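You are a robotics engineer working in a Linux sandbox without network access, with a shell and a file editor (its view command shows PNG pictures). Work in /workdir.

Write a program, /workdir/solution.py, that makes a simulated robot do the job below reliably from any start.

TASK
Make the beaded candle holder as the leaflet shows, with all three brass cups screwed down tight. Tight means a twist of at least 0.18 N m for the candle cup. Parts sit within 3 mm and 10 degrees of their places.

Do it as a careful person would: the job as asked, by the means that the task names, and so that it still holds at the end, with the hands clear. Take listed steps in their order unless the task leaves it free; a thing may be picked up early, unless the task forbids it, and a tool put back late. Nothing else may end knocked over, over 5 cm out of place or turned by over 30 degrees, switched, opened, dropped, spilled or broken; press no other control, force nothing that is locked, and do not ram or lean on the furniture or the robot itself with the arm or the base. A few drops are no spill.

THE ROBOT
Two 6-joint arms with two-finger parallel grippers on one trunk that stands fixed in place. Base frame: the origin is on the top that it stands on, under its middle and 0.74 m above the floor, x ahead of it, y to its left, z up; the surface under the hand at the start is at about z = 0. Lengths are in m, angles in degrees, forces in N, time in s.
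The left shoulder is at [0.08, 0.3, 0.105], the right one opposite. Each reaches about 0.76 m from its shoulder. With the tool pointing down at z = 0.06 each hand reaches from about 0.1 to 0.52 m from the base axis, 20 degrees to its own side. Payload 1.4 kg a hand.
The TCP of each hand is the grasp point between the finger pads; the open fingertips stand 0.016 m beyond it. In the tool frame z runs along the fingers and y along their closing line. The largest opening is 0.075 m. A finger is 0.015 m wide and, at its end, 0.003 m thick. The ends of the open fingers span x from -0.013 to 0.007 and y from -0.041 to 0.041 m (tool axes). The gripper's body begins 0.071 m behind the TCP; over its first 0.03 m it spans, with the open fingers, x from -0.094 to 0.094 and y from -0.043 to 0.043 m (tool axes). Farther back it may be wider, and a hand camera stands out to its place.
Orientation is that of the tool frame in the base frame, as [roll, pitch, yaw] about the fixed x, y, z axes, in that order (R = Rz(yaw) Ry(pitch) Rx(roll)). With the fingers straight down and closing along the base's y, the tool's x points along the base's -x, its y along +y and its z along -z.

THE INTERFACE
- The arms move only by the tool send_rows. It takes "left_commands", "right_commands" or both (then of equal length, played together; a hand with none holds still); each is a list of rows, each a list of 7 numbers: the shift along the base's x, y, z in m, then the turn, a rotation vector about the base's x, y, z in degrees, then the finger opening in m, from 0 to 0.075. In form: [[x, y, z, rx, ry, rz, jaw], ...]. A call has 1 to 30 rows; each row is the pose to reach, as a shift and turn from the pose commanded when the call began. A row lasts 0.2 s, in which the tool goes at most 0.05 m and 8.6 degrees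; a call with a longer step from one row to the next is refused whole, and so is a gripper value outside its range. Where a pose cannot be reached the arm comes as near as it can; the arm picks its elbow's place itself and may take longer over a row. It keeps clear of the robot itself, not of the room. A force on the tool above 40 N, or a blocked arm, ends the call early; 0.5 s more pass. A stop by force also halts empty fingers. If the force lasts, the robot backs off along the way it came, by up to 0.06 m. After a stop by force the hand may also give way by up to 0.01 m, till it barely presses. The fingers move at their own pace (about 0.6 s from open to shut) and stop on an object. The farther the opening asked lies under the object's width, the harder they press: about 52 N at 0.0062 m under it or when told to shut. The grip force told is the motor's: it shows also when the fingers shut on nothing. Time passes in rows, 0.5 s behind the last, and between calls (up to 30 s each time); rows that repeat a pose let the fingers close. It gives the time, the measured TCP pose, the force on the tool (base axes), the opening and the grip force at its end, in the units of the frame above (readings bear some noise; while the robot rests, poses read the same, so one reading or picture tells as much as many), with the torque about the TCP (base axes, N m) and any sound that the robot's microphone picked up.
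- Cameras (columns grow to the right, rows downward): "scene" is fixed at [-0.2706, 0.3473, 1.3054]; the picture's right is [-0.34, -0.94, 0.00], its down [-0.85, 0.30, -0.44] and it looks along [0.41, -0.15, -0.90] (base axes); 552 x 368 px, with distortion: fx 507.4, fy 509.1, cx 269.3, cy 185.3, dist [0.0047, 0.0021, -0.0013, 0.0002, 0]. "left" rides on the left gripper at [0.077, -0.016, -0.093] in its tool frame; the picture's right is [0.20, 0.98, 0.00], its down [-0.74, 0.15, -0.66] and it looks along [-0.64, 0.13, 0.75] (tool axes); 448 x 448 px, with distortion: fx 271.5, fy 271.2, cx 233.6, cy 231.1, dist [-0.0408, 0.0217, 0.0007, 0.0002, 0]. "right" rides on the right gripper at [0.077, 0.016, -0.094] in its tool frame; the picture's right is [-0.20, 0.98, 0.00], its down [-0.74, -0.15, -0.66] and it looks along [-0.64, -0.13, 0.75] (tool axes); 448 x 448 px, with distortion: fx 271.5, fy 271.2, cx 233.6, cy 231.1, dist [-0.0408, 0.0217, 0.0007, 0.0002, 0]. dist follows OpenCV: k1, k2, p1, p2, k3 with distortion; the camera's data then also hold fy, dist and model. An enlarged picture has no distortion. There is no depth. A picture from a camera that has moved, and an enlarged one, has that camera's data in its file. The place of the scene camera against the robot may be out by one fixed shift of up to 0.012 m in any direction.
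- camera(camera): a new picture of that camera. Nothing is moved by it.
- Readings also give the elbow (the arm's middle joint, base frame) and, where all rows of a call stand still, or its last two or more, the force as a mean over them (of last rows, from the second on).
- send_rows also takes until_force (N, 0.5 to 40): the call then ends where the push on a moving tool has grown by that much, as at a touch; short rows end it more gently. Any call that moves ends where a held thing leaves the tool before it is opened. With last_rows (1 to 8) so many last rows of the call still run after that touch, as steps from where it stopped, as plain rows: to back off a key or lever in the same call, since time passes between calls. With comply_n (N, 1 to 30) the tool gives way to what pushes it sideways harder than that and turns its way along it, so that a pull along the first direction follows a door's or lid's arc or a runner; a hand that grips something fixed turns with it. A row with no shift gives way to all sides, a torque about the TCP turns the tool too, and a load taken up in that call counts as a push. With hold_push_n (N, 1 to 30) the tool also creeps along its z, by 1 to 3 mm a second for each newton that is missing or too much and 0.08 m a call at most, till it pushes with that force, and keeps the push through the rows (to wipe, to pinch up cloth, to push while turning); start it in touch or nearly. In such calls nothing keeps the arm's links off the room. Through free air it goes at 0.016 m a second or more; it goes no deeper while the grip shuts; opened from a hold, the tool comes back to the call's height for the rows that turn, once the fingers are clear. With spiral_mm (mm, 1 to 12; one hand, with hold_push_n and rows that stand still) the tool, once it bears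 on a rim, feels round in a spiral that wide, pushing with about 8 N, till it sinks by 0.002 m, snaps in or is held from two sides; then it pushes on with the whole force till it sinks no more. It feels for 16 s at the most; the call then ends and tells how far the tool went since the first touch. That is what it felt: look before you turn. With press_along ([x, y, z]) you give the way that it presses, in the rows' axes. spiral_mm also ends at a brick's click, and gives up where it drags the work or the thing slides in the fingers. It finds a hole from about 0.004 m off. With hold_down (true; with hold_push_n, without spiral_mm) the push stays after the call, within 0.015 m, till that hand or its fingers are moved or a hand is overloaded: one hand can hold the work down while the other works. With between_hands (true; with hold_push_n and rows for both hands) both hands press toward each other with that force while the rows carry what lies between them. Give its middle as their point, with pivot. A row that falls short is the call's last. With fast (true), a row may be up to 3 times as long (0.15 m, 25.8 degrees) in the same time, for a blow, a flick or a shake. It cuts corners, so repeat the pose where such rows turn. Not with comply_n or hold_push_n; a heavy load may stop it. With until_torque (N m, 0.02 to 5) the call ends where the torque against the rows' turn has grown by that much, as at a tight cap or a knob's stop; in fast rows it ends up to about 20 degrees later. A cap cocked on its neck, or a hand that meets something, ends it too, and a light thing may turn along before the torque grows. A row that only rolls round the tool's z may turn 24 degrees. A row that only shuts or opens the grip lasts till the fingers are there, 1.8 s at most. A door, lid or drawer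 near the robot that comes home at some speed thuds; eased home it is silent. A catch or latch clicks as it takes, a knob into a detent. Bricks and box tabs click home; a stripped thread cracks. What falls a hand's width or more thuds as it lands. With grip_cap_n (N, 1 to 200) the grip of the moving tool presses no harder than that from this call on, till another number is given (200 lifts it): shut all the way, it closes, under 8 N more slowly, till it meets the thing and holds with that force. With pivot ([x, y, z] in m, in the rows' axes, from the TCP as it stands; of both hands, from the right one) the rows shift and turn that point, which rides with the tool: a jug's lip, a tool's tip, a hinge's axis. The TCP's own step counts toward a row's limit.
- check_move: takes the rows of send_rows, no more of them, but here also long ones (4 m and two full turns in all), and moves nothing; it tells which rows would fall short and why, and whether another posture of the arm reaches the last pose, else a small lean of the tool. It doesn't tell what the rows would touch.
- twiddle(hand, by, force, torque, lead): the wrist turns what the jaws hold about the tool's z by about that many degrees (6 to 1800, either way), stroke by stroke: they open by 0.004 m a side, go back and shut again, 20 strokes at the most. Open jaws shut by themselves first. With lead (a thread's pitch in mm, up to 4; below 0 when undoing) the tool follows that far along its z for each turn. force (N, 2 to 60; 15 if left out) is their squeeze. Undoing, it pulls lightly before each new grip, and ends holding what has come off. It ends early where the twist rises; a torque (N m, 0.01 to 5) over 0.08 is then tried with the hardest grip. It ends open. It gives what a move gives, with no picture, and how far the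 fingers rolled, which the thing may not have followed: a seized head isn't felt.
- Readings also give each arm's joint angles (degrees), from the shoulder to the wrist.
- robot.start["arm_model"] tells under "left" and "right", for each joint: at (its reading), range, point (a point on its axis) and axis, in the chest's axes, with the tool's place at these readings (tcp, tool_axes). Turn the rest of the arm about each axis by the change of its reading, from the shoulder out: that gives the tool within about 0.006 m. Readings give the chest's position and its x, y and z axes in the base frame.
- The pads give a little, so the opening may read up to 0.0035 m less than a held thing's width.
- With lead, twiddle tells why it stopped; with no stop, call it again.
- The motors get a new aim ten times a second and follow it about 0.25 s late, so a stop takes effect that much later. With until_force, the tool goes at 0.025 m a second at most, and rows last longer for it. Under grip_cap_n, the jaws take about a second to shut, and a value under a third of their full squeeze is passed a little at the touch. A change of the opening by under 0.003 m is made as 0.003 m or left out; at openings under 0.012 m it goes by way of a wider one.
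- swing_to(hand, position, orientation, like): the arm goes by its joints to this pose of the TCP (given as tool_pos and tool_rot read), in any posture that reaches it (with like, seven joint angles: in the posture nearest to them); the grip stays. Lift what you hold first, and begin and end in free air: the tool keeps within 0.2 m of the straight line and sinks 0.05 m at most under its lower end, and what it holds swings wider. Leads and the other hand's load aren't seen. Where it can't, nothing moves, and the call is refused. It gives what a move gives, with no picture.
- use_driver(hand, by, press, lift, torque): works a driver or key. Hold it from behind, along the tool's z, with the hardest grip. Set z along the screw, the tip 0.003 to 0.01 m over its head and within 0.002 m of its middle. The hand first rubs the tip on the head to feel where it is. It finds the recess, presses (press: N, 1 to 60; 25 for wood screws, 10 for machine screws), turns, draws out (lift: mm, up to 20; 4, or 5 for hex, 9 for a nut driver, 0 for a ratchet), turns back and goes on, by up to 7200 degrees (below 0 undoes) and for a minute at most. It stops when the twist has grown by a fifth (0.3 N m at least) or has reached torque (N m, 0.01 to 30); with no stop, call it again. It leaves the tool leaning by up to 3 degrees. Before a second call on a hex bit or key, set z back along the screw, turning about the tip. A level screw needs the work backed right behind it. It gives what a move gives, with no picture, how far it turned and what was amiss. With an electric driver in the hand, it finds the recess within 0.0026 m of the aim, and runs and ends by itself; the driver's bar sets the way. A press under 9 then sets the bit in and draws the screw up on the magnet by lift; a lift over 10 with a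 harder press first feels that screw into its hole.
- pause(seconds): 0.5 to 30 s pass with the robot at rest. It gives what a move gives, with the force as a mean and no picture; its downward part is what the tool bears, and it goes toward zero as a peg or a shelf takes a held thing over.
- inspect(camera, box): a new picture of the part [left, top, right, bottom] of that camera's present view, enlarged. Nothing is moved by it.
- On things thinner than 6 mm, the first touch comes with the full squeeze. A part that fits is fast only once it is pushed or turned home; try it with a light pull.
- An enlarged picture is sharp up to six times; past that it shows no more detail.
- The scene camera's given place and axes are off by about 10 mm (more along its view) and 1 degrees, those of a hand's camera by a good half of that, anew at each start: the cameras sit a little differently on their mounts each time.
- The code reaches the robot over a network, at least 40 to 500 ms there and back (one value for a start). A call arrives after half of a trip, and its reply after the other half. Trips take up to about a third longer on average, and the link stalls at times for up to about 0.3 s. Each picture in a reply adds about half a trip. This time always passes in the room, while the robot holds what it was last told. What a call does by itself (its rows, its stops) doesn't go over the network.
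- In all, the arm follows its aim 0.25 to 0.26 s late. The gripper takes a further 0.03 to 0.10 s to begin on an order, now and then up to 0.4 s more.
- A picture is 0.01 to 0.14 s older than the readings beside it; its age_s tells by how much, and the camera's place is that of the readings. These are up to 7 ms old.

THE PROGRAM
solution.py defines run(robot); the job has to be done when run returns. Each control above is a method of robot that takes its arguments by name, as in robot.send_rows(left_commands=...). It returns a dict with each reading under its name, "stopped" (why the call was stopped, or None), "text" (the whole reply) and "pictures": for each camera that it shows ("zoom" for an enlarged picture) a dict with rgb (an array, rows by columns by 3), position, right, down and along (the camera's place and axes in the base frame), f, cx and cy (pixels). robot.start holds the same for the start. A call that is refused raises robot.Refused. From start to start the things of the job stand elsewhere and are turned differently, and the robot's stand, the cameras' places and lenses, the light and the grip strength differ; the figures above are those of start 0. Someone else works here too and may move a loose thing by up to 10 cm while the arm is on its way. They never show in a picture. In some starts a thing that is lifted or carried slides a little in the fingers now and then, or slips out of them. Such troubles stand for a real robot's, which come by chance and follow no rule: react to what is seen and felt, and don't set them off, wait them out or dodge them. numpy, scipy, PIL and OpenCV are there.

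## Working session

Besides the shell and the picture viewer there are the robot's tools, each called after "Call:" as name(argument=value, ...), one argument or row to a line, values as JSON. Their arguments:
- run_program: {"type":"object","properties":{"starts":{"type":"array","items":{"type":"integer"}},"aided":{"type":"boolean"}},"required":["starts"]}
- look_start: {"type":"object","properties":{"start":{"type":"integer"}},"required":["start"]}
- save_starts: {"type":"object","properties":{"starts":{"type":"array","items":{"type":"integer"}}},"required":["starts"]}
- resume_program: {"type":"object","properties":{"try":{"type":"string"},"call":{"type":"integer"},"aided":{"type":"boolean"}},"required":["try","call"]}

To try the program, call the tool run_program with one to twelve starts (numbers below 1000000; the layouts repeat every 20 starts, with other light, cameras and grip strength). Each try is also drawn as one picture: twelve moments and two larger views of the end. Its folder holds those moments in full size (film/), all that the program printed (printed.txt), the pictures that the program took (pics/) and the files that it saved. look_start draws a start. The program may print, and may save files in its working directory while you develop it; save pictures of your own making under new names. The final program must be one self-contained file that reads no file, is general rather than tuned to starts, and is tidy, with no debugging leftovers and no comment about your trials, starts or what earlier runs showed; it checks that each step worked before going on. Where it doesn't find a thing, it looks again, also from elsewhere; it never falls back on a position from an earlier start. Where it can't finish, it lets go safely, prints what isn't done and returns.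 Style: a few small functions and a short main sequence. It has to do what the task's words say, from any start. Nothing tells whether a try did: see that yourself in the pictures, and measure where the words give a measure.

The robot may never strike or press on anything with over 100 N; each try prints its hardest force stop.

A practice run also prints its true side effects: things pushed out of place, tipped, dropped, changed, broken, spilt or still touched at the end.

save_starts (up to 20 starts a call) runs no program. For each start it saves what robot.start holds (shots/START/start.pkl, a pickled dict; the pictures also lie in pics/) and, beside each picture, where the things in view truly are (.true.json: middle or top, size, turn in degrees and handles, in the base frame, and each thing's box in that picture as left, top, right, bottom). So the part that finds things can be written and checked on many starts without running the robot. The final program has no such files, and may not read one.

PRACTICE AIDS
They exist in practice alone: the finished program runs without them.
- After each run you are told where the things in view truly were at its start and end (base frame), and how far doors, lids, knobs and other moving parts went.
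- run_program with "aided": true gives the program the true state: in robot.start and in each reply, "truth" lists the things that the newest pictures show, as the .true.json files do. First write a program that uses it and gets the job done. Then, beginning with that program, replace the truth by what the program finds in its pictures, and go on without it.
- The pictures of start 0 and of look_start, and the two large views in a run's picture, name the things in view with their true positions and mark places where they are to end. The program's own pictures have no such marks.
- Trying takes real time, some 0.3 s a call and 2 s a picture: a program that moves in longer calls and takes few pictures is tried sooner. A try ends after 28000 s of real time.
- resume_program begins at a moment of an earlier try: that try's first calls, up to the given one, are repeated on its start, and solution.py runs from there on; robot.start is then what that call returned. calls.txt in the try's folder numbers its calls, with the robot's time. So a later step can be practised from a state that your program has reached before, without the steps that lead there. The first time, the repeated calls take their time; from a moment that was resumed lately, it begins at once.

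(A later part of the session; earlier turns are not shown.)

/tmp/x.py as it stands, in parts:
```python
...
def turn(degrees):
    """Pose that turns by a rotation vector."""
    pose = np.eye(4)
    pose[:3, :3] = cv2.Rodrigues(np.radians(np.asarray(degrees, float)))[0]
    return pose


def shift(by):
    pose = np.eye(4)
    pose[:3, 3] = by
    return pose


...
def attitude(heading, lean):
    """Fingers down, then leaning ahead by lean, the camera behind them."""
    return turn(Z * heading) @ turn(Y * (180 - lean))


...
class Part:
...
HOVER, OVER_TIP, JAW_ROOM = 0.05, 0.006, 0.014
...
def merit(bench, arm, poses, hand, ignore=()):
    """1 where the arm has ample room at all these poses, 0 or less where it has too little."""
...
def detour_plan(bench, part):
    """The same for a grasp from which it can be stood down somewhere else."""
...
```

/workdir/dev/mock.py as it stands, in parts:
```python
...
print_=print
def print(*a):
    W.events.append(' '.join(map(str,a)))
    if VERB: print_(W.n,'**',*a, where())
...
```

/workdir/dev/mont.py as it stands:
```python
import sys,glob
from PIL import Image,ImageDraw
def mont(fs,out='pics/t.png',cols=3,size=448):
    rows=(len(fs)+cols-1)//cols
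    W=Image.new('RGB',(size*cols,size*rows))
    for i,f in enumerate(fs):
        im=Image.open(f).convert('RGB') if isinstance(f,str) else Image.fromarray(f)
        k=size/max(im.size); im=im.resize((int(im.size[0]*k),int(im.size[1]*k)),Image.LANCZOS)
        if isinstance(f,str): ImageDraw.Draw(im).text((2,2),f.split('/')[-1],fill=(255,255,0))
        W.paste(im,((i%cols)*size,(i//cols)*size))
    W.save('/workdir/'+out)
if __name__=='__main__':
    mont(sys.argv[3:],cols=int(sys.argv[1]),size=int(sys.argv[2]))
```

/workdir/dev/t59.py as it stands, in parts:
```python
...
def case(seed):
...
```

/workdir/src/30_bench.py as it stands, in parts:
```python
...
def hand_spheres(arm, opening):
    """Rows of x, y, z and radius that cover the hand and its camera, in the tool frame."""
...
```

```bash
cat /tmp/r1.txt /tmp/r2.txt | grep -v " ok " | sort -k2,3 | cut -c1-80
```

```text
138 None nograsp small [ 0.508 -0.327] [0.35 0.13]
140 None nograsp faceted [0.126 0.366] [0.3  0.19]
333 None nograsp small [0.129 0.37 ] [0.35 0.14]
476 None nograsp faceted [0.235 0.214] [0.3  0.19]
110 None unseen small [0.032 0.114] [0.36 0.14]
126 None unseen faceted [-0.207  0.518] [0.31 0.24]
149 None unseen large [ 0.18  -0.421] [0.36 0.03]
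218 None unseen disc [-0.001 -0.088] [0.36 0.13]
23 None unseen small [0.027 0.101] [0.36 0.14]
323 None unseen round [-0.031 -0.133] [0.36 0.14]
34 None unseen disc [0.238 0.784] [0.35 0.13]
358 None unseen disc [ 0.181 -0.361] [0.36 0.13]
461 None unseen large [-0.006  0.639] [0.36 0.13]
462 None unseen large [0.482 0.759] [0.35 0.13]
525 None unseen round [0.203 0.753] [0.35 0.14]
553 None unseen disc [0.082 0.844] [0.35 0.13]
56 None unseen disc [0.039 0.123] [0.3  0.19]
566 None unseen small [0.148 0.759] [0.3  0.23]
568 None unseen disc [0.03  0.459] [0.31 0.19]
6 None unseen faceted [0.047 0.945] [0.31 0.24]
9 None unseennograsp large [ 0.506 -0.436] [0.35 0.04]
120 base nograsp small [0.113 0.296] [0.3  0.19]
145 base nograsp large [0.121 0.341] [0.35 0.14]
495 base nograsp round [0.116 0.23 ] [0.3  0.09]
526 base nograsp disc [0.119 0.351] [0.3  0.24]
561 base nograsp round [0.116 0.372] [0.36 0.14]
572 base nograsp small [0.113 0.378] [0.31 0.09]
582 base nograsp round [0.115 0.311] [0.35 0.13]
73 base nograsp small [0.114 0.357] [0.35 0.14]
306 base unseennograsp disc [ 0.118 -0.348] [0.3  0.23]
0 board nograsp small [0.161 0.385] [0.31 0.18]
2 board nograsp disc [0.207 0.218] [0.36 0.13]
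500 board nograsp small [0.164 0.384] [0.31 0.18]
337 foot nograsp round [0.409 0.063] [0.36 0.13]
493 foot nograsp small [0.412 0.019] [0.36 0.14]
10 leaflet nograsp faceted [0.503 0.126] [0.35 0.13]
200 leaflet nograsp disc [0.456 0.091] [0.31 0.18]
286 leaflet nograsp disc [0.465 0.353] [0.31 0.24]
405 leaflet nograsp disc [0.504 0.254] [0.36 0.14]
450 leaflet nograsp small [0.512 0.35 ] [0.35 0.14]
485 leaflet nograsp disc [0.506 0.253] [0.36 0.14]
174 leaflet unseen small [ 0.519 -0.04 ] [0.36 0.14]
321 leaflet unseennograsp faceted [ 0.678 -0.083] [0.35 0.14]
458 leaflet unseennograsp small [ 0.665 -0.141] [0.36 0.13]
220 part nograsp round [ 0.17  -0.083] [0.3  0.18]
316 part nograsp faceted [0.229 0.218] [0.29 0.19]
473 part nograsp small [0.185 0.357] [0.35 0.14]
515 part nograsp small [0.18  0.274] [0.3  0.08]
556 part nograsp large [0.365 0.075] [0.3  0.18]
70 part nograsp round [0.159 0.267] [0.35 0.13]
116 pole nograsp large [ 0.066 -0.002] [0.3  0.19]
```

```bash
cd /workdir/dev; cat > t60.py <<'E'
import sys; sys.argv=['x']
exec(open('/workdir/dev/t59.py').read())
S=[int(l.split()[0]) for f in('/tmp/r1.txt','/tmp/r2.txt') for l in open(f) if 'nograsp' in l]
def search(b,part,leans,rolls,jaw,backs=(.008,.0115),step=10):
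    for arm in b.arms:
        hand=hand_spheres(arm,jaw)
        for lean in leans:
            for roll in rolls:
                for back in backs:
                    for h in range(0,360,step):
                        pose=shift(part.pose[:3,3])@attitude(h,lean)@turn(X*roll)@shift(Z*-back)
                        if merit(b,arm,[pose,shift(Z*.02)@pose,shift(Z*HOVER)@pose],hand,[part])>0: return f'{arm.hand[0]}{h}/{lean}/{roll}'
def c203():
    b,part,rod,hit=case(3); b.loose.remove(part); p=Part(LARGE,shift([b.board[0,3]+.108,b.board[1,3]-.477,.0165])); b.loose.append(p); return b,p,0,'care'
for seed in [-1]+S:
    b,part,rod,hit=case(seed) if seed>=0 else c203(); k=part.kind; j=k.grip_width+JAW_ROOM
    print_(seed,hit,k.name[:5],part.pose[:2,3].round(2),'now',bool(detour_plan(b,part)),'| narrow',search(b,part,range(-50,51,10),[0],j),'| lean',search(b,part,(60,70,-60),[0],j),'| roll',search(b,part,range(-40,61,10),[-15,15,-30,30],j,(.0115,)),flush=True)
E
timeout 570 python t60.py
```

```text
-1 care large [ 0.47 -0.35] now False | narrow None | lean None | roll None
0 board small [0.16 0.38] now False | narrow None | lean None | roll l110/-20/15
2 board disc  [0.21 0.22] now False | narrow None | lean None | roll None
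9 None large [ 0.51 -0.44] now False | narrow None | lean None | roll None
10 leaflet facet [0.5  0.13] now False | narrow None | lean None | roll None
70 part round [0.16 0.27] now False | narrow None | lean None | roll None
73 base small [0.11 0.36] now False | narrow None | lean None | roll None
116 pole large [ 0.07 -0.  ] now False | narrow None | lean None | roll l20/-20/-15
120 base small [0.11 0.3 ] now False | narrow None | lean None | roll None
138 None small [ 0.51 -0.33] now False | narrow None | lean None | roll None
140 None facet [0.13 0.37] now False | narrow None | lean None | roll l0/-20/15
145 base large [0.12 0.34] now False | narrow None | lean None | roll None
200 leaflet disc  [0.46 0.09] now False | narrow l0/20/0 | lean None | roll None
220 part round [ 0.17 -0.08] now False | narrow None | lean None | roll l30/-20/15
286 leaflet disc  [0.47 0.35] now False | narrow None | lean None | roll None
306 base disc  [ 0.12 -0.35] now False | narrow None | lean None | roll None
316 part facet [0.23 0.22] now False | narrow None | lean None | roll l50/10/15
321 leaflet facet [ 0.68 -0.08] now False | narrow None | lean None | roll None
333 None small [0.13 0.37] now False | narrow None | lean None | roll l0/-10/15
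337 foot round [0.41 0.06] now False | narrow None | lean None | roll l10/-10/15
405 leaflet disc  [0.5  0.25] now False | narrow None | lean None | roll None
450 leaflet small [0.51 0.35] now False | narrow None | lean None | roll None
458 leaflet small [ 0.67 -0.14] now False | narrow None | lean None | roll None
473 part small [0.19 0.36] now False | narrow None | lean None | roll None
476 None facet [0.24 0.21] now False | narrow None | lean None | roll l50/20/15
485 leaflet disc  [0.51 0.25] now False | narrow None | lean None | roll None
493 foot small [0.41 0.02] now False | narrow l0/10/0 | lean None | roll r0/0/-15
495 base round [0.12 0.23] now False | narrow None | lean None | roll None
500 board small [0.16 0.38] now False | narrow None | lean None | roll None
515 part small [0.18 0.27] now False | narrow None | lean None | roll l0/-10/-15
526 base disc  [0.12 0.35] now False | narrow None | lean None | roll None
556 part large [0.37 0.07] now False | narrow None | lean None | roll l110/-20/-30
561 base round [0.12 0.37] now False | narrow None | lean None | roll None
572 base small [0.11 0.38] now False | narrow None | lean None | roll None
582 base round [0.12 0.31] now False | narrow None | lean None | roll None
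```

```bash
cd /workdir/runs/046_start207; python - <<'E'
import glob,re,os
L=open('calls.txt').read().split('\n')
fs=sorted(glob.glob('pics/*.png'),key=lambda f:int(f[5:].split('_')[0])); fs=[f for f in fs if not f.startswith('pics/000')]
shots=[int(l.split()[0]) for l in L if 'camera' in l or 'inspect' in l]
print(len(fs),len(shots)); m=dict(zip(shots,fs)); sel=[m[c] for c in shots if 320<c<334]; print(sel)
os.system('python /workdir/dev/mont.py 5 320 '+' '.join(sel))
E
```

```text
211 211
['pics/367_zoom.png', 'pics/369_right.png', 'pics/370_zoom.png', 'pics/374_right.png', 'pics/375_zoom.png']
```

View /workdir/pics/t.png

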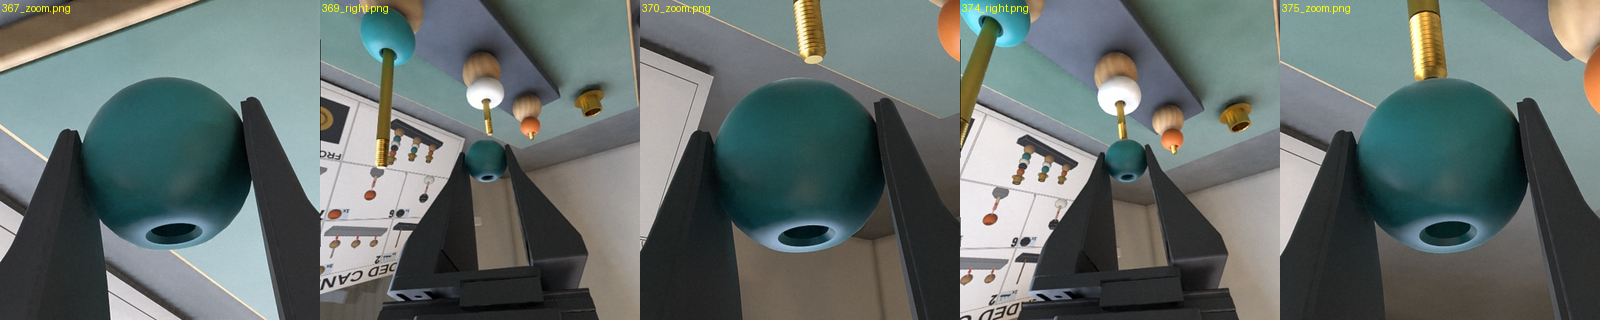

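```bash
cd /workdir; cmp solution.py dev/final_v5.py && echo same; wc -l solution.py src/*.py; ls; ls dev | head -100; python dev/ends.py 046
```

```text
same
  1735 solution.py
   340 src/10_base.py
   227 src/20_calib.py
   202 src/25_parts.py
   158 src/30_bench.py
    65 src/35_find.py
   133 src/40_survey.py
   177 src/50_plan.py
   153 src/60_handle.py
   221 src/70_assemble.py
    80 src/80_main.py
  3491 total
__pycache__
dev
pics
runs
shots
solution.py
src
src_v3
start0
build.sh
e1.py
e10.py
e11.py
e12.py
e13.py
e2.py
e3.py
e4.py
e5.py
e6.py
e7.py
e8.py
e9.py
ed.py
ends.py
fast.py
final_v1.py
final_v3.py
final_v4.py
final_v5.py
kin.py
lib.py
log.py
log.txt
mock.py
mont.py
msum.py
off.py
r42.py
resume.txt
rsum.py
seq.py
strip.py
sum.py
t1.py
t10.py
t11.py
t12.py
t13.py
t14.py
t15.py
t16.py
t17.py
t18.py
t19.py
t2.py
t20.py
t21.py
t22.py
t23.py
t24.py
t25.py
t26.py
t27.py
t28.py
t29.py
t3.py
t30.py
t31.py
t32.py
t33.py
t34.py
t35.py
t36.py
t37.py
t4.py
t40.py
t41.py
t42.py
t43.py
t44.py
t45.py
t46.py
t47.py
t48.py
t49.py
t5.py
t50.py
t51.py
t52.py
t53.py
t54.py
t55.py
t56.py
t57.py
t58.py
t59.py
t6.py
t60.py
t7.py
t8.py
t9.py
wrap.py
x.py
```

View /workdir/pics/t.png

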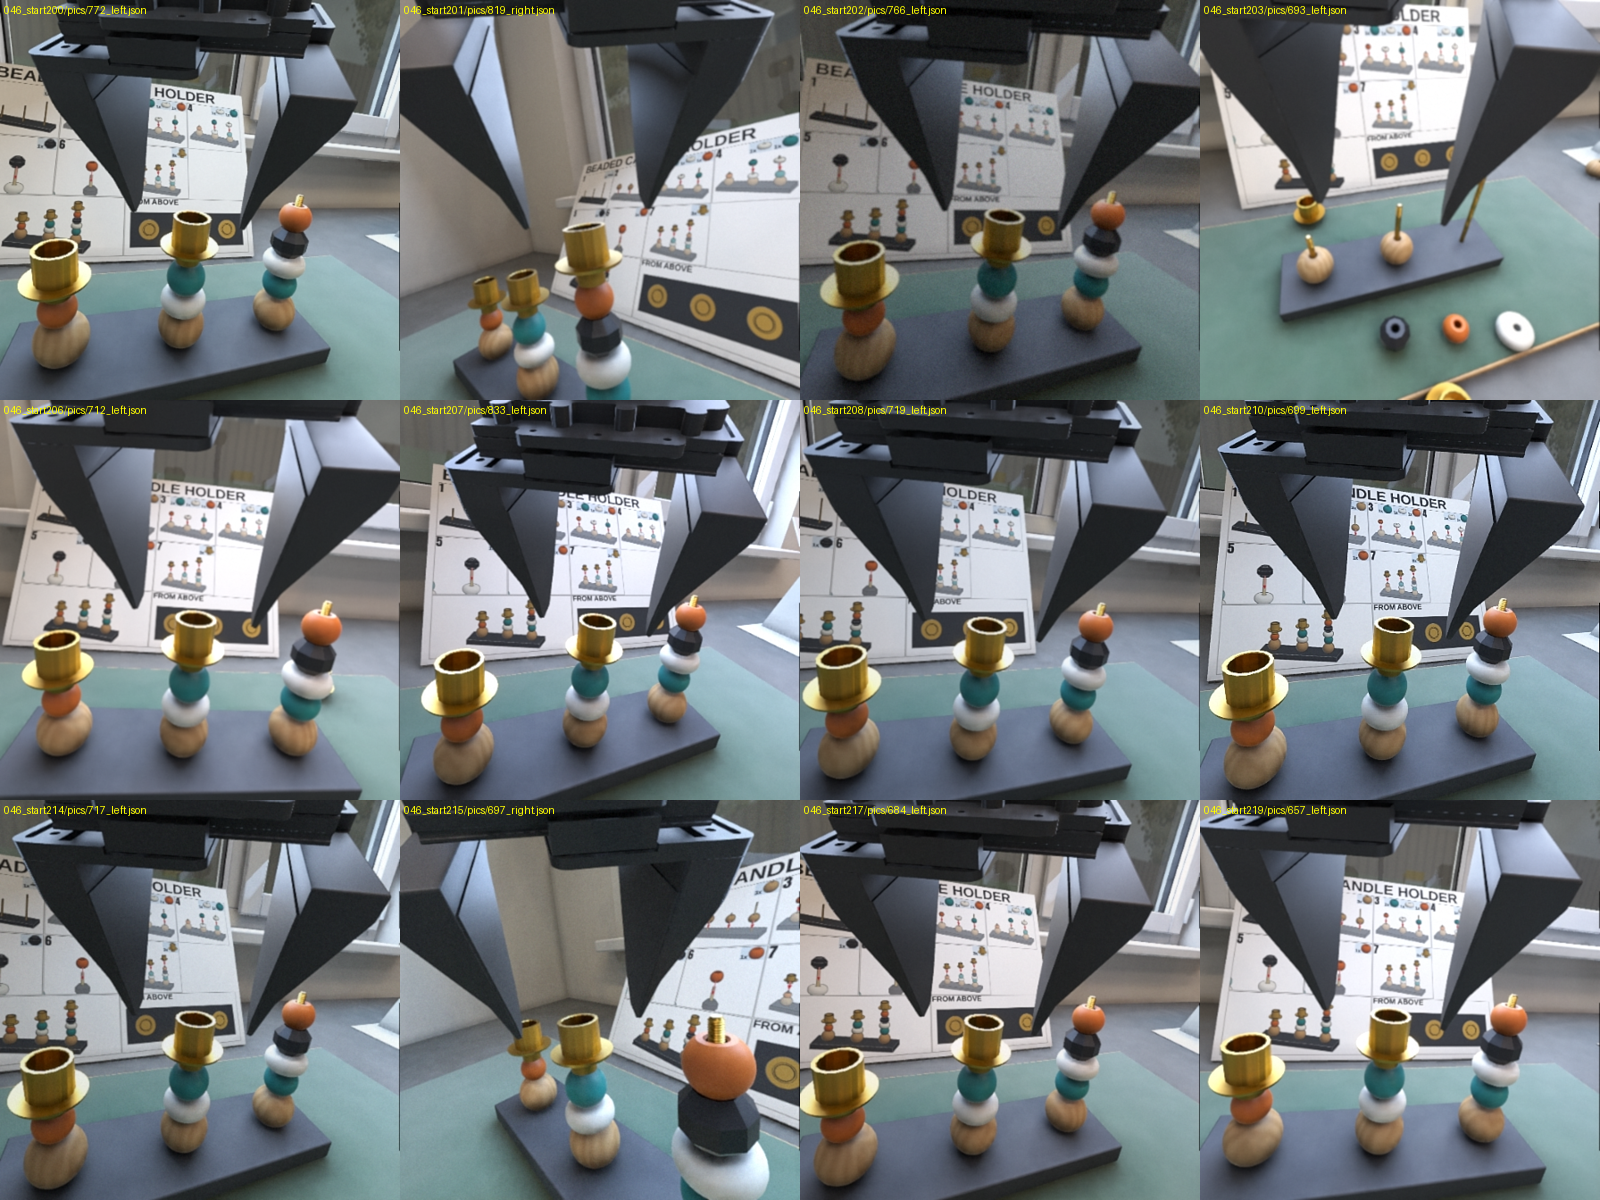

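```bash
cd /workdir; sed -n 1,620p solution.py
```

```text
"""Makes the beaded candle holder: threads ten beads onto three rods and screws on three cups.

Lengths are in m, angles in degrees. A pose is a 4 x 4 matrix.
"""
import itertools

import cv2
import numpy as np

X, Y, Z = np.eye(3)


class Trouble(Exception):
    """A step did not work."""


# ---------------------------------------------------------------- geometry

def unit(v):
    return v / (np.linalg.norm(v, axis=-1, keepdims=True) + 1e-12)


def turn(degrees):
    """Pose that turns by a rotation vector."""
    pose = np.eye(4)
    pose[:3, :3] = cv2.Rodrigues(np.radians(np.asarray(degrees, float)))[0]
    return pose


def shift(by):
    pose = np.eye(4)
    pose[:3, 3] = by
    return pose


def rotation_vector(pose):
    return np.degrees(cv2.Rodrigues(np.ascontiguousarray(pose[:3, :3]))[0].ravel())


def apply(pose, points):
    return np.asarray(points) @ pose[:3, :3].T + pose[:3, 3]


def inverse(pose):
    return np.linalg.inv(pose)


def bearing(v):
    return np.degrees(np.arctan2(v[1], v[0]))


def angle_between(a, b):
    return np.degrees(np.arccos(np.clip(unit(a) @ unit(b), -1, 1)))


def gap(a, b):
    """Distance between the origins of two poses."""
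    return np.linalg.norm(a[:3, 3] - b[:3, 3])


def beyond(points, half):
    """How far points lie outside a box about the origin."""
    return (abs(points) - half).max(-1)


def between(a, b, share):
    """Pose part of the way from a to b."""
    pose = turn(rotation_vector(b @ inverse(a)) * share) @ a
    pose[:3, 3] = a[:3, 3] + (b[:3, 3] - a[:3, 3]) * share
    return pose


def attitude(heading, lean):
    """Fingers down, then leaning ahead by lean, the camera behind them."""
    return turn(Z * heading) @ turn(Y * (180 - lean))


# ---------------------------------------------------------------- kinematics

SHOULDER = {"left": np.array([0.06, 0.3, 0.0]), "right": np.array([0.06, -0.3, 0.0])}
LINKS = [((0.02, 0, 0.105), Y, 0), ((0, 0, 0.264), Y, -90), ((0.245, 0, 0.06), Y, -90), ((0, 0, -0.074), X, 0)]
WRIST_TO_TCP = np.array([0.044, 0, 0.1662])
JOINT_RANGE = np.array([[-140, 140], [-88, 118], [29, 175], [-88, 87], [-88, 88], [-118, 118]])


def forward(q):
    """Tool pose, from the arm's own base, for six joint angles."""
    pose = turn(Z * q[0])
    for angle, (link, axis, zero) in zip(q[1:], LINKS):
        pose = pose @ shift(link) @ turn(axis * (angle + zero))
    return pose @ turn(Y * 180) @ turn(Z * q[5]) @ shift(WRIST_TO_TCP)


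def backward(pose):
    """Joint angles for a tool pose given from the arm's own base; NaN beyond its reach."""
    wrist = apply(pose, -WRIST_TO_TCP)
    swing = bearing(wrist)
    local = turn(Z * -swing) @ pose
    side = np.degrees(np.arcsin(np.clip(local[1, 2], -1, 1)))
    lean = np.arctan2(local[0, 2], -local[2, 2])
    rest = inverse(turn(Y * -np.degrees(lean)) @ turn(X * side) @ turn(Y * 180)) @ local
    out = np.hypot(*wrist[:2]) - 0.02 - 0.074 * np.sin(lean)
    up = wrist[2] - 0.105 + 0.074 * np.cos(lean)
    a, b, c = 0.264, np.hypot(0.245, 0.06), np.hypot(out, up)
    if not 0.05 < c < a + b - 0.002:
        return np.full(6, np.nan)
    shoulder = np.degrees(np.arctan2(out, up) - np.arccos((a * a + c * c - b * b) / (2 * a * c)))
    elbow = 180 - np.degrees(np.arccos((a * a + b * b - c * c) / (2 * a * b)) - np.arctan2(0.06, 0.245))
    return np.array([swing, shoulder, elbow, 180 - shoulder - elbow - np.degrees(lean), side, bearing(rest[:2, 0])])


def polar(swing, reach, height, lean):
    """Posture by the hand's direction and distance from the arm's base."""
    return backward(turn(Z * swing) @ shift([reach, 0, height]) @ attitude(0, lean))


def joint_room(q):
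    """Degrees left to the nearest joint limit."""
    room = np.minimum(q - JOINT_RANGE[:, 0], JOINT_RANGE[:, 1] - q).min()
    return -90.0 if np.isnan(room) else room


# ---------------------------------------------------------------- pictures

class View:
    """A picture from a hand camera, with the arm's posture at that moment."""

    def __init__(self, arm, picture):
        self.arm, self.q, self.opening, self.load = arm, arm.joints(), arm.opening(), arm.load
        self.rgb = picture["rgb"].astype(np.float32)
        self.focal = np.array([picture["f"], picture.get("fy", picture["f"])])
        self.middle = np.array([picture["cx"], picture["cy"]]) - 0.5  # counted from the first pixel's middle
        self.dist = np.array(picture.get("dist", np.zeros(5)), float)
        given = shift(picture["position"])
        given[:3, :3] = np.column_stack([picture["right"], picture["down"], picture["along"]])
        self.given_mount = inverse(arm.read_pose()) @ given

    def mount(self):
        """The camera's pose on the tool."""
        return shift(self.arm.error[11:14]) @ self.given_mount @ turn(self.arm.error[14:17])

    def tool(self):
        return self.arm.pose_at(self.q)

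    def camera(self):
        return self.tool() @ self.mount()

    def project(self, points, camera=None):
        """Pixels of points; those outside the lens's field land far off the picture."""
        local = apply(inverse(self.camera() if camera is None else camera), points)
        xy = np.clip(local[..., :2] / np.maximum(local[..., 2:], 1e-4), -3, 3)
        k1, k2, p1, p2, _ = self.dist
        r2 = (xy ** 2).sum(-1, keepdims=True)
        xy = xy * (1 + k1 * r2 + k2 * r2 ** 2 + 2 * (xy @ [p2, p1])[..., None]) + r2 * [p2, p1]
        return xy * self.focal + self.middle

    def open_sight(self, margin=0.002):
        """Mask of the pixels that neither the hand nor what it holds hides."""
        mask = np.ones(self.rgb.shape[:2], np.uint8)
        for piece in hand_outline(self.opening, margin) + ([self.load.points()] if self.load else []):
            cv2.fillConvexPoly(mask, cv2.convexHull(self.project(piece, self.mount()).astype(np.int32)), 0)
        return cv2.erode(mask, np.ones((7, 7)), borderValue=0).astype(np.float32)


def sample(image, pixels):
    """Values of an image at an array of pixel positions; 0 outside."""
    shape = pixels.shape[:-1] + image.shape[2:]
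    if not pixels.size:
        return np.zeros(shape)
    grid = np.float32(pixels).reshape(len(pixels), -1, 2)
    return cv2.remap(image, grid[..., 0], grid[..., 1], cv2.INTER_LINEAR).reshape(shape)


def blur(image, sigma):
    return cv2.GaussianBlur(image, (0, 0), sigma)


def tint(view, weights):
    """A colour difference relative to the brightness."""
    rgb = blur(view.rgb, 0.8)
    return (rgb @ np.float32(weights)) / (rgb.mean(2) + 10)


GREEN, YELLOW = (-0.5, 1, -0.5), (0.7, 0.3, -1)

# Cross sections of a finger: z, least x, thickness.
FINGER = [(0.016, -0.005, 0.003), (-0.005, -0.025, 0.008), (-0.03, -0.046, 0.019), (-0.048, -0.094, 0.04),
          (-0.062, -0.098, 0.04)]
FINGER_EDGE = 0.007


def hand_outline(opening, margin):
    """Corner points of convex pieces that make up the fingers and the palm, in the tool frame."""
    pieces = [np.array(list(itertools.product((-0.098, 0.01), (-0.07, 0.07), (-0.058, -0.09))))]
    for side, pair in itertools.product((-1, 1), zip(FINGER, FINGER[1:])):
        pieces.append(np.array([(x, side * (opening / 2 + y), z + margin) for z, least, thick in pair
                                for x in (least - margin, FINGER_EDGE + margin) for y in (-margin, thick + margin)]))
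    return pieces


# ---------------------------------------------------------------- an arm

WIDE = 0.075
REST = {"left": polar(60, 0.2, 0.24, 22), "right": polar(0, 0.2, 0.24, 22)}  # of an idle hand
SWING_PLAY = 0.11  # the first joint trails its motor by this much


class Arm:
    """One arm, driven in true poses. Its error holds the joint offsets (6), the shift (3) and tilt (2)
    of its base, and the shift (3) and turn (3) of the camera on its mount."""

    def __init__(self, robot, hand):
        self.robot, self.hand, self.reply = robot, hand, robot.start
        self.error, self.swing = np.zeros(17), 0.0
        self.jaw = min(self.opening(), WIDE)
        self.load = None  # the part in the fingers, with its pose in the tool's frame
        self.wide_view = View(self, robot.start["pictures"][hand])

    def opening(self):
        return self.reply[self.hand + "_opening"]

    def force(self):
        return np.array(self.reply[self.hand + "_wrist_force"])

    def read_pose(self):
        roll, pitch, yaw = self.reply[self.hand + "_tool_rot"]
        return shift(self.reply[self.hand + "_tool_pos"]) @ turn(Z * yaw) @ turn(Y * pitch) @ turn(X * roll)

    def joints(self):
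        q = backward(shift(-SHOULDER[self.hand]) @ self.read_pose())
        q[0] = self.swing = np.clip(self.swing, q[0] - SWING_PLAY, q[0] + SWING_PLAY)
        return q

    def base(self):
        return shift(SHOULDER[self.hand] + self.error[6:9]) @ turn([*self.error[9:11], 0])

    def pose_at(self, q):
        return self.base() @ forward(q + self.error[:6])

    def joints_for(self, pose):
        return backward(inverse(self.base()) @ pose) - self.error[:6]

    def pose(self):
        return self.pose_at(self.joints())

    def look(self):
        return View(self, self.robot.camera(camera=self.hand)["pictures"][self.hand])

    def close_up(self, point, width):
        """An enlarged picture of a given width round a point in the tool's frame."""
        wide, mount = self.wide_view, self.wide_view.mount()
        size = np.clip(width * wide.focal[0] / np.linalg.norm(point - mount[:3, 3]), 75, 300)
        corner = np.clip(wide.project(point, mount) - size / 2, 0, len(wide.rgb) - size)
        box = [int(edge) for edge in (*corner, *(corner.astype(int) + int(size)))]
        return View(self, self.robot.inspect(camera=self.hand, box=box)["pictures"]["zoom"])

    def send(self, rows, **options):
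        try:
            self.reply = self.robot.send_rows(**{self.hand + "_commands": np.asarray(rows).tolist()}, **options)
        except self.robot.Refused as refusal:
            raise Trouble(f"a move was refused: {refusal}")
        return self.reply["stopped"]

    def play(self, postures, **options):
        """Goes through postures, one a row. Tells why it was stopped, if it was."""
        if min(map(joint_room, postures)) < min(joint_room(self.joints()), 0) - 2:
            raise Trouble("a pose is out of reach")
        postures = [q for a, b in zip([self.joints(), *postures], postures) for q in self.arc(a, b, 0.04, 7.5)]
        origin = shift(SHOULDER[self.hand]) @ forward(self.joints())
        for first in range(0, len(postures), 22):
            poses = [shift(SHOULDER[self.hand]) @ forward(q) for q in postures[first:first + 22]]
            rows = [[*(pose - origin)[:3, 3], *rotation_vector(pose @ inverse(origin)), self.jaw] for pose in poses]
            stopped, origin = self.send(rows, **options), poses[-1]
            if stopped:
                return stopped
            if gap(self.read_pose(), origin) > 0.025:
                raise Trouble("the arm fell short")

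    def go(self, postures):
        """Goes through postures in free air."""
        if self.play(postures + postures[-1:] * 2):
            raise Trouble("the arm was stopped on its way: " + self.reply["stopped"])

    def steps(self, start, goal, stride, swing=6):
        a, b = self.pose_at(start), self.pose_at(goal)
        count = max(gap(a, b) / stride, np.linalg.norm(rotation_vector(b @ inverse(a))) / swing,
                    abs(goal - start).max() / swing, 1)
        return np.linspace(0, 1, int(np.ceil(count)) + 1)[1:]

    def line(self, start, pose, stride=0.015):
        """Postures along a straight line from the posture start."""
        goal = self.joints_for(pose)
        if joint_room(goal) < -5:
            return [goal]
        return [self.joints_for(between(self.pose_at(start), pose, s)) for s in self.steps(start, goal, stride)]

    def arc(self, start, goal, stride=0.025, swing=6):
        """Postures that turn all joints evenly."""
        if joint_room(goal) < -5:
            return [goal]
        return [start + (goal - start) * s for s in self.steps(start, goal, stride, swing)]

    def glide(self, pose, stride=0.015, **options):
        postures = self.line(self.joints(), pose, stride)
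        return self.play(postures + postures[-1:], **options)

    def settle(self, pose, within, tries=3):
        """Takes out what friction and sag leave between the hand and a pose. The height may be 2 mm off."""
        for _ in range(tries):
            off = (self.pose() - pose)[:3, 3]
            level = abs(off[2]) < 0.002
            if level and np.hypot(*off[:2]) < within and abs(rotation_vector(pose @ inverse(self.pose()))).max() < 0.7:
                break
            self.glide(shift(Z * off[2] * (0.7 if level else 0.3)) @ pose)

    def lower(self, pose, stride=0.002):
        """Goes slowly down to a pose, and once more where it stays a little above it."""
        for _ in range(2):
            stopped = self.glide(pose, stride, until_force=25)
            if stopped or not 0.0015 < (self.pose() - pose)[2, 3] < 0.004:
                break

    def eased(self, pose):
        """A pose with the fingers leaning away from the arm's base as far as the joints need it."""
        place = shift(pose[:3, 3])
        axis = unit(np.cross(apply(pose, -WRIST_TO_TCP) - self.base()[:3, 3], Z))
        return max((place @ turn(axis * lean) @ inverse(place) @ pose for lean in range(0, 41, 2)),
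                   key=lambda leaning: min(joint_room(self.joints_for(leaning)), 0.5))

    def lift(self, height):
        self.glide(self.eased(shift(Z * height) @ self.pose()), 0.01)

    def set_jaw(self, jaw, force=200):
        self.jaw = jaw
        self.send([[0, 0, 0, 0, 0, 0, jaw]] * 4, grip_cap_n=force)

    def rest(self):
        return self.pose_at(REST[self.hand])


# ---------------------------------------------------------------- the foot, and calibrating on it

BOARD_TOP, FOOT_TOP = 0.012, 0.032
FOOT_HALF, FELT_HALF, BOARD_HALF = np.array([0.0375, 0.13]), np.array([0.127, 0.307]), np.array([0.13, 0.31])
RODS = np.array([[0, 0.09, 0.095], [0, 0, 0.116], [0, -0.09, 0.161]])  # tips: short, middle, long
ROD_RADIUS = 0.003
FINGERTIP = np.array([0.006, 0.00165, 0.015])  # the corner that is uppermost in the hand's picture
ERROR_SPREAD = np.array([1, 1, 1.5, 4, 1.5, 4, 0.02, 0.02, 0.01, 1, 1, 0.007, 0.007, 0.007, 0.6, 0.6, 0.6])


def level_pose(place):
    """Pose of something flat on the table, from its x, y and turn."""
    return shift([place[0], place[1], 0]) @ turn(Z * place[2])


def rectangle(half, height, spacing):
    """Points round a rectangle, and their outward directions."""
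    points, outward = [], []
    for axis, side in itertools.product((0, 1), (-1, 1)):
        for along in np.arange(-half[1 - axis] + 0.006, half[1 - axis] - 0.005, spacing):
            points.append(np.roll([side * half[axis], along], axis).tolist() + [height])
            outward.append(side * np.eye(3)[axis])
    return np.array(points), np.array(outward)


def across(view, camera, points, along, toward):
    """Pixels of points on edges that run along given directions, and the edges' normals in the picture."""
    pixels = view.project(points, camera)
    normals = unit(view.project(points + along * 1e-3, camera) - pixels)[:, ::-1] * [-1, 1]
    side = ((view.project(points + toward * 1e-3, camera) - pixels) * normals).sum(1)
    return pixels, normals * np.where(side < 0, -1, 1)[:, None]


def profile(image, pixels, normals, offsets):
    """An image's values at offsets along each normal."""
    return sample(image, pixels[:, None] + normals[:, None] * np.atleast_2d(offsets)[..., None])


def colour_step(view, pixels, normals, width=2.0):
    """How far along each normal the colour is halfway from one side's to the other's."""
    colours = profile(view.rgb, pixels, normals, np.linspace(-width, width, 17))
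    before, after = colours[:, :3].mean(1, keepdims=True), colours[:, -3:].mean(1, keepdims=True)
    share = ((colours - before) * (after - before)).sum(2) / (((after - before) ** 2).sum(2) + 1e-6)
    return (0.5 - np.clip(share, -0.2, 1.2).mean(1)) * 2.125 * width


class Marks:
    """Points of a thing (in its own frame) and the lines in a picture on which they were found."""

    def __init__(self, view, points, pixels, normals, found):
        self.view, self.points, self.pixels, self.normals = view, points[found], pixels[found], normals[found]

    def within(self, mask):
        return Marks(self.view, self.points, self.pixels, self.normals, sample(mask, self.pixels) > 0.99)

    def misfit(self, pose, camera):
        return ((self.view.project(apply(pose, self.points), camera) - self.pixels) * self.normals).sum(1)


def best_offsets(score, offsets, least):
    best = score.argmax(1)
    return offsets[best, None], (score.max(1) > least) & (best > 0) & (best < len(offsets) - 1)


def felt_marks(view, pose, points, to_felt, reach):
    """Finds where the green felt begins along the given edges."""
    to_felt = to_felt @ pose[:3, :3].T
    pixels, normals = across(view, view.camera(), apply(pose, points), np.cross(Z, to_felt), to_felt)
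    offsets, green = np.arange(-reach, reach + 0.1, 0.25), tint(view, GREEN)
    rise = profile(green, pixels, normals, offsets + 1.5) - profile(green, pixels, normals, offsets - 1.5)
    offset, found = best_offsets(rise * (profile(green, pixels, normals, offsets + 3) > 0.05), offsets, 0.04)
    pixels = pixels + normals * offset
    pixels += normals * colour_step(view, pixels, normals)[:, None]
    return Marks(view, points, pixels, normals, found & (sample(view.open_sight(), pixels) > 0.99))


def foot_marks(view, pose, reach):
    points, outward = rectangle(FOOT_HALF, FOOT_TOP - 0.0005, 0.006)
    facing = ((apply(inverse(pose), view.camera()[:3, 3]) - points) * outward).sum(1) > 0
    points[facing] += Z * (BOARD_TOP + 0.002 - FOOT_TOP) - outward[facing] * 0.0008
    return felt_marks(view, pose, points, outward, reach)


def board_marks(view, pose, reach):
    points, outward = rectangle(FELT_HALF, BOARD_TOP, 0.015)
    return felt_marks(view, pose, points, -outward, reach)


def rod_marks(view, pose, reach, covered=(FOOT_TOP,) * 3):
    """Finds the middle of the rods above the heights up to which they are covered."""
    points = np.array([[x, y, z] for (x, y, tip), low in zip(RODS, covered)
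                       for z in np.arange(tip - 0.002, min(low + 0.002, tip - 0.003), -0.003)])
    world, camera = apply(pose, points), view.camera()
    pixels, normals = across(view, camera, world, Z, camera[:3, 0])
    half = np.linalg.norm(view.project(world + unit(np.cross(Z, world - camera[:3, 3])) * ROD_RADIUS) - pixels, axis=1)
    half, offsets, yellow = half[:, None], np.arange(-reach, reach + 0.1, 0.25), tint(view, YELLOW)
    sides = [profile(yellow, pixels, normals * s, s * offsets + half - 1.2)
             - profile(yellow, pixels, normals * s, s * offsets + half + 1.2) for s in (-1, 1)]
    offset, found = best_offsets(sides[0] + sides[1] - abs(sides[0] - sides[1]) / 2, offsets, 0.25)
    pixels = pixels + normals * offset
    pixels += normals * sum(colour_step(view, pixels + s * normals * half, normals, 1.6) for s in (-1, 1))[:, None] / 2
    return Marks(view, points, pixels, normals, found & (sample(view.open_sight(), pixels) > 0.99))


CELL = 0.002
PLAN = np.stack(np.meshgrid(np.arange(0.04, 0.66, CELL), np.arange(-0.4, 0.72, CELL), indexing="ij"), -1)


def from_above(views, heights, rate, sight=lambda view: view.open_sight(0.008)):
    """A plan of the table: the mean of what rate makes of each picture, near pictures counting most."""
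    points, total, count = np.dstack([PLAN, heights + np.zeros(PLAN.shape[:2])]), 0, 0.05
    for view in views:
        pixels = view.project(points)
        weight = (sample(sight(view), pixels) > 0.99) * 0.1 / ((points - view.camera()[:3, 3]) ** 2).sum(-1)
        total, count = total + weight[..., None] * np.atleast_3d(sample(rate(view), pixels)), count + weight[..., None]
    return np.float32(total / count)


def best_place(plan, pattern, turns, near=None, within=0.05):
    """The score and the x, y and turn at which a plan is highest in the first zone of a pattern
    and lowest in the others."""
    grid, best = np.stack(np.meshgrid(*[np.arange(-130, 131) * CELL] * 2, indexing="ij"), -1), (0, None)
    for angle in turns:
        high, *lows = (zone / zone.sum() for zone in pattern(grid @ turn(Z * angle)[:2, :2]))
        score = cv2.filter2D(plan, -1, np.float32(high - np.mean(lows, axis=0)), borderType=cv2.BORDER_CONSTANT)
        if near is not None:
            score *= np.linalg.norm(PLAN - near[:2], axis=-1) < within
        cell = np.unravel_index(score.argmax(), score.shape)
        best = max(best, (score[cell], np.array([*PLAN[cell], angle])), key=lambda entry: entry[0])
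    return best


def spot_foot(views, turns=range(-12, 13, 3), near=None, within=0.05):
    """Rough place of the foot: a gap of its size in the felt."""
    def pattern(grid):
        outside = beyond(grid, FOOT_HALF)
        return (outside > 0.004) & (outside < 0.03), outside < 0

    felt = from_above(views, (BOARD_TOP + FOOT_TOP) / 2, lambda view: np.clip(tint(view, GREEN) / 0.04 - 1.3, -1, 1))
    score, place = best_place(felt, pattern, turns, near, within)
    return place if score > 0.9 else None


def fingertip_marks(arm):
    """Opens the fingers in steps and finds their tips as what is darker than in the other pictures."""
    views = []
    for jaw in (0.016, 0.038, 0.06):
        arm.set_jaw(jaw)
        views.append(arm.close_up(Z * 0.012, 0.11))
    return fingertips_in(views)


def fingertips_in(views):
    greys = [blur(view.rgb.mean(2), 0.8) for view in views]
    behind, found = np.max(greys, axis=0), []
    for view, grey in zip(views, greys):
        dark = cv2.morphologyEx(np.uint8(grey < 0.78 * behind), cv2.MORPH_OPEN, np.ones((3, 3)))
        points = (FINGERTIP + Y * view.opening / 2) * [[1, -1, 1], [1, 1, 1]]
        guess = view.project(points, view.mount())
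        upward = unit(view.project(points.mean(0) + Z * 0.002, view.mount()) - guess.mean(0))
        count, labels, stats, _ = cv2.connectedComponentsWithStats(dark)
        tips = []
        for label in (n for n in range(1, count) if stats[n, cv2.CC_STAT_AREA] > 300):
            pixels = np.argwhere(labels == label)[:, ::-1]
            height = pixels @ upward
            tips.append(pixels[height > height.max() - 2.5].mean(0) + upward)
        pairs = [np.array(pair) for pair in itertools.permutations(tips, 2)
                 if np.linalg.norm(pair[1] - pair[0] - guess[1] + guess[0]) < 0.15 * np.ptp(guess[:, 0]) + 3]
        if pairs:
            found.append((view, points, min(pairs, key=lambda pair: np.linalg.norm(pair - guess))))
    return found


def robust_fit(misfit, start, spread, tolerance, begin=None, steps=6):
    """Least squares that discounts stray marks and keeps each value near its start by its spread."""
    x, unit_step = (start if begin is None else begin) - start, np.eye(len(start)) * 1e-3
    x = x / spread
    for _ in range(steps):
        here = misfit(start + x * spread)
        slope = np.column_stack([(misfit(start + (x + d) * spread) - here) / 1e-3 for d in unit_step])
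        weight = 1 / (tolerance ** 2 + here ** 2)
        change = np.linalg.solve(slope.T @ (slope * weight[:, None]) + np.eye(len(x)), -slope.T @ (weight * here) - x)
        x += change
        if abs(change).max() < 1e-3:
            break
    return start + x * spread


def calibrate(arms, views, tips, foot):
    """Fits the errors of the arms, and the places of the foot and the board, to all the pictures."""
    def unpack(values):
        for arm, error in zip(arms, values[6:].reshape(-1, 17)):
            arm.error = error
        return level_pose(values[:3]), level_pose(values[:3] + values[3:6])

    def misfit(values, marks):
        poses = unpack(values)
        parts = [3 * (view.project(points, view.mount()) - pixels).ravel() for view, points, pixels in tips]
        for view, things in marks:
            camera = view.camera()
            parts += [found.misfit(poses[which], camera) for which, found in things]
        return np.concatenate(parts)

    start = np.concatenate([foot, np.zeros(3 + 17 * len(arms))])
    spread = np.concatenate([[0.1, 0.1, 10, 0.01, 0.01, 2], *[ERROR_SPREAD] * len(arms)])
    values = robust_fit(lambda v: misfit(v, []), start, spread, 5)
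    marks = [(view, [(0, rough_foot_marks(view, foot))]) for view in views]
    for tolerance, reach in ((12, 12), (8, 7), (4, 4), (3, 2.5), (3, 0)):
        values = robust_fit(lambda v: misfit(v, marks), start, spread, tolerance, begin=values)
        foot_pose, board_pose = unpack(values)
        if reach:
            marks = [(view, [(0, foot_marks(view, foot_pose, reach)), (0, rod_marks(view, foot_pose, reach)),
                             (1, board_marks(view, board_pose, reach))]) for view in views]
    left = misfit(values, marks)
    return foot_pose, board_pose, len(left), np.median(abs(left))


def rough_foot_marks(view, foot):
    """Marks on the foot's outline, wherever near the given place this one picture shows it."""
    place = spot_foot([view], near=foot, within=0.07)
    points, outward = rectangle(FOOT_HALF, FOOT_TOP, 0.02)
    pose = level_pose(foot if place is None else place)
    outward = outward @ pose[:3, :3].T
    pixels, normals = across(view, view.camera(), apply(pose, points), np.cross(Z, outward), outward)
    return Marks(view, points, pixels, normals, (sample(view.open_sight(), pixels) > 0.99) & (place is not None))


# ---------------------------------------------------------------- the parts, and fitting them to a picture

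def rings(outline, count=40):
    """Points on circles about the z axis, given by their radii and heights."""
    angles = np.arange(count) * 2 * np.pi / count
    return np.array([(r * np.cos(a), r * np.sin(a), z) for r, z in outline for a in angles])


class Kind:
    """A sort of part: round about its z axis, with its origin half way up. It consists of convex pieces,
    the top one first, and shows rims (radius, height). Its colour is a mean and a spread of colour_code."""

    def __init__(self, name, pieces, rims, colour, grip_width, grip_height, pad):
        self.name, self.pieces, self.rims, self.colour = name, [rings(p) for p in pieces], rims, np.array(colour)
        self.grip_width, self.grip_height, self.pad = grip_width, grip_height, np.array(pad)
        self.points = np.vstack(self.pieces)
        self.radius, self.height = self.points[:, 0].max(), np.ptp(self.points[:, 2])
        self.bulk = np.linalg.norm(self.points, axis=1).max()

    def grip(self, lean):
        """The tool's pose on the part."""
        return shift(Z * self.grip_height) @ attitude(0, lean) @ shift(-self.pad)


HOLE = [(0.0047, 0), (0.0037, 0.001)]  # radius and depth of the two ends of its chamfer


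def bead(name, radius, face, height, colour, fullness=2, levels=np.sin(np.linspace(-np.pi / 2, np.pi / 2, 13))):
    outline = [(np.sqrt(radius ** 2 - (radius ** 2 - face ** 2) * abs(s) ** fullness), s * height / 2) for s in levels]
    return Kind(name, [outline], [(r, side * (height / 2 - depth)) for side in (-1, 1) for r, depth in HOLE], colour,
                2 * radius, 0, (0, 0, max(0.007, 0.019 - 0.4 * height)))


KINDS = LARGE, SMALL, DISC, ROUND, FACETED, CUP = (
    bead("large bead", 0.0191, 0.0094, 0.033, [(0.17, 0.23, 0), (0.1, 0.12, 0.6)]),
    bead("small bead", 0.0129, 0.0076, 0.021, [(0.5, 0.45, -0.2), (0.16, 0.22, 0.7)]),
    bead("disc bead", 0.0181, 0.0136, 0.016, [(-0.02, -0.02, 0.55), (0.09, 0.09, 0.25)], 2.6),
    bead("round bead", 0.015, 0.0075, 0.026, [(-0.8, -0.08, -0.2), (0.28, 0.12, 0.7)]),
    bead("faceted bead", 0.0159, 0.0088, 0.024, [(-0.03, -0.12, -0.9), (0.09, 0.1, 0.45)], 2, (-1, -0.4, 0.4, 1)),
    Kind("candle cup", [[(0.0136, 0.018), (0.0135, -0.0042)], [(0.0214, -0.0029), (0.0214, -0.0054)],
                        [(0.0082, -0.0054), (0.0082, -0.018)]], [(0.0136, 0.018), (0.0115, 0.018)],
         [(0.22, 0.9, -0.5), (0.18, 0.42, 1)], 0.0276, 0.012, (-0.002, 0, 0.007)))

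SHORT, MIDDLE, LONG = range(3)
ORDER = [(LARGE, SHORT), (LARGE, MIDDLE), (LARGE, LONG), (SMALL, SHORT), (DISC, MIDDLE), (ROUND, LONG),
         (ROUND, MIDDLE), (DISC, LONG), (FACETED, LONG), (SMALL, LONG), (CUP, SHORT), (CUP, MIDDLE), (CUP, LONG)]


class Part:
    def __init__(self, kind, pose):
        self.kind, self.pose = kind, pose

    def points(self):
```

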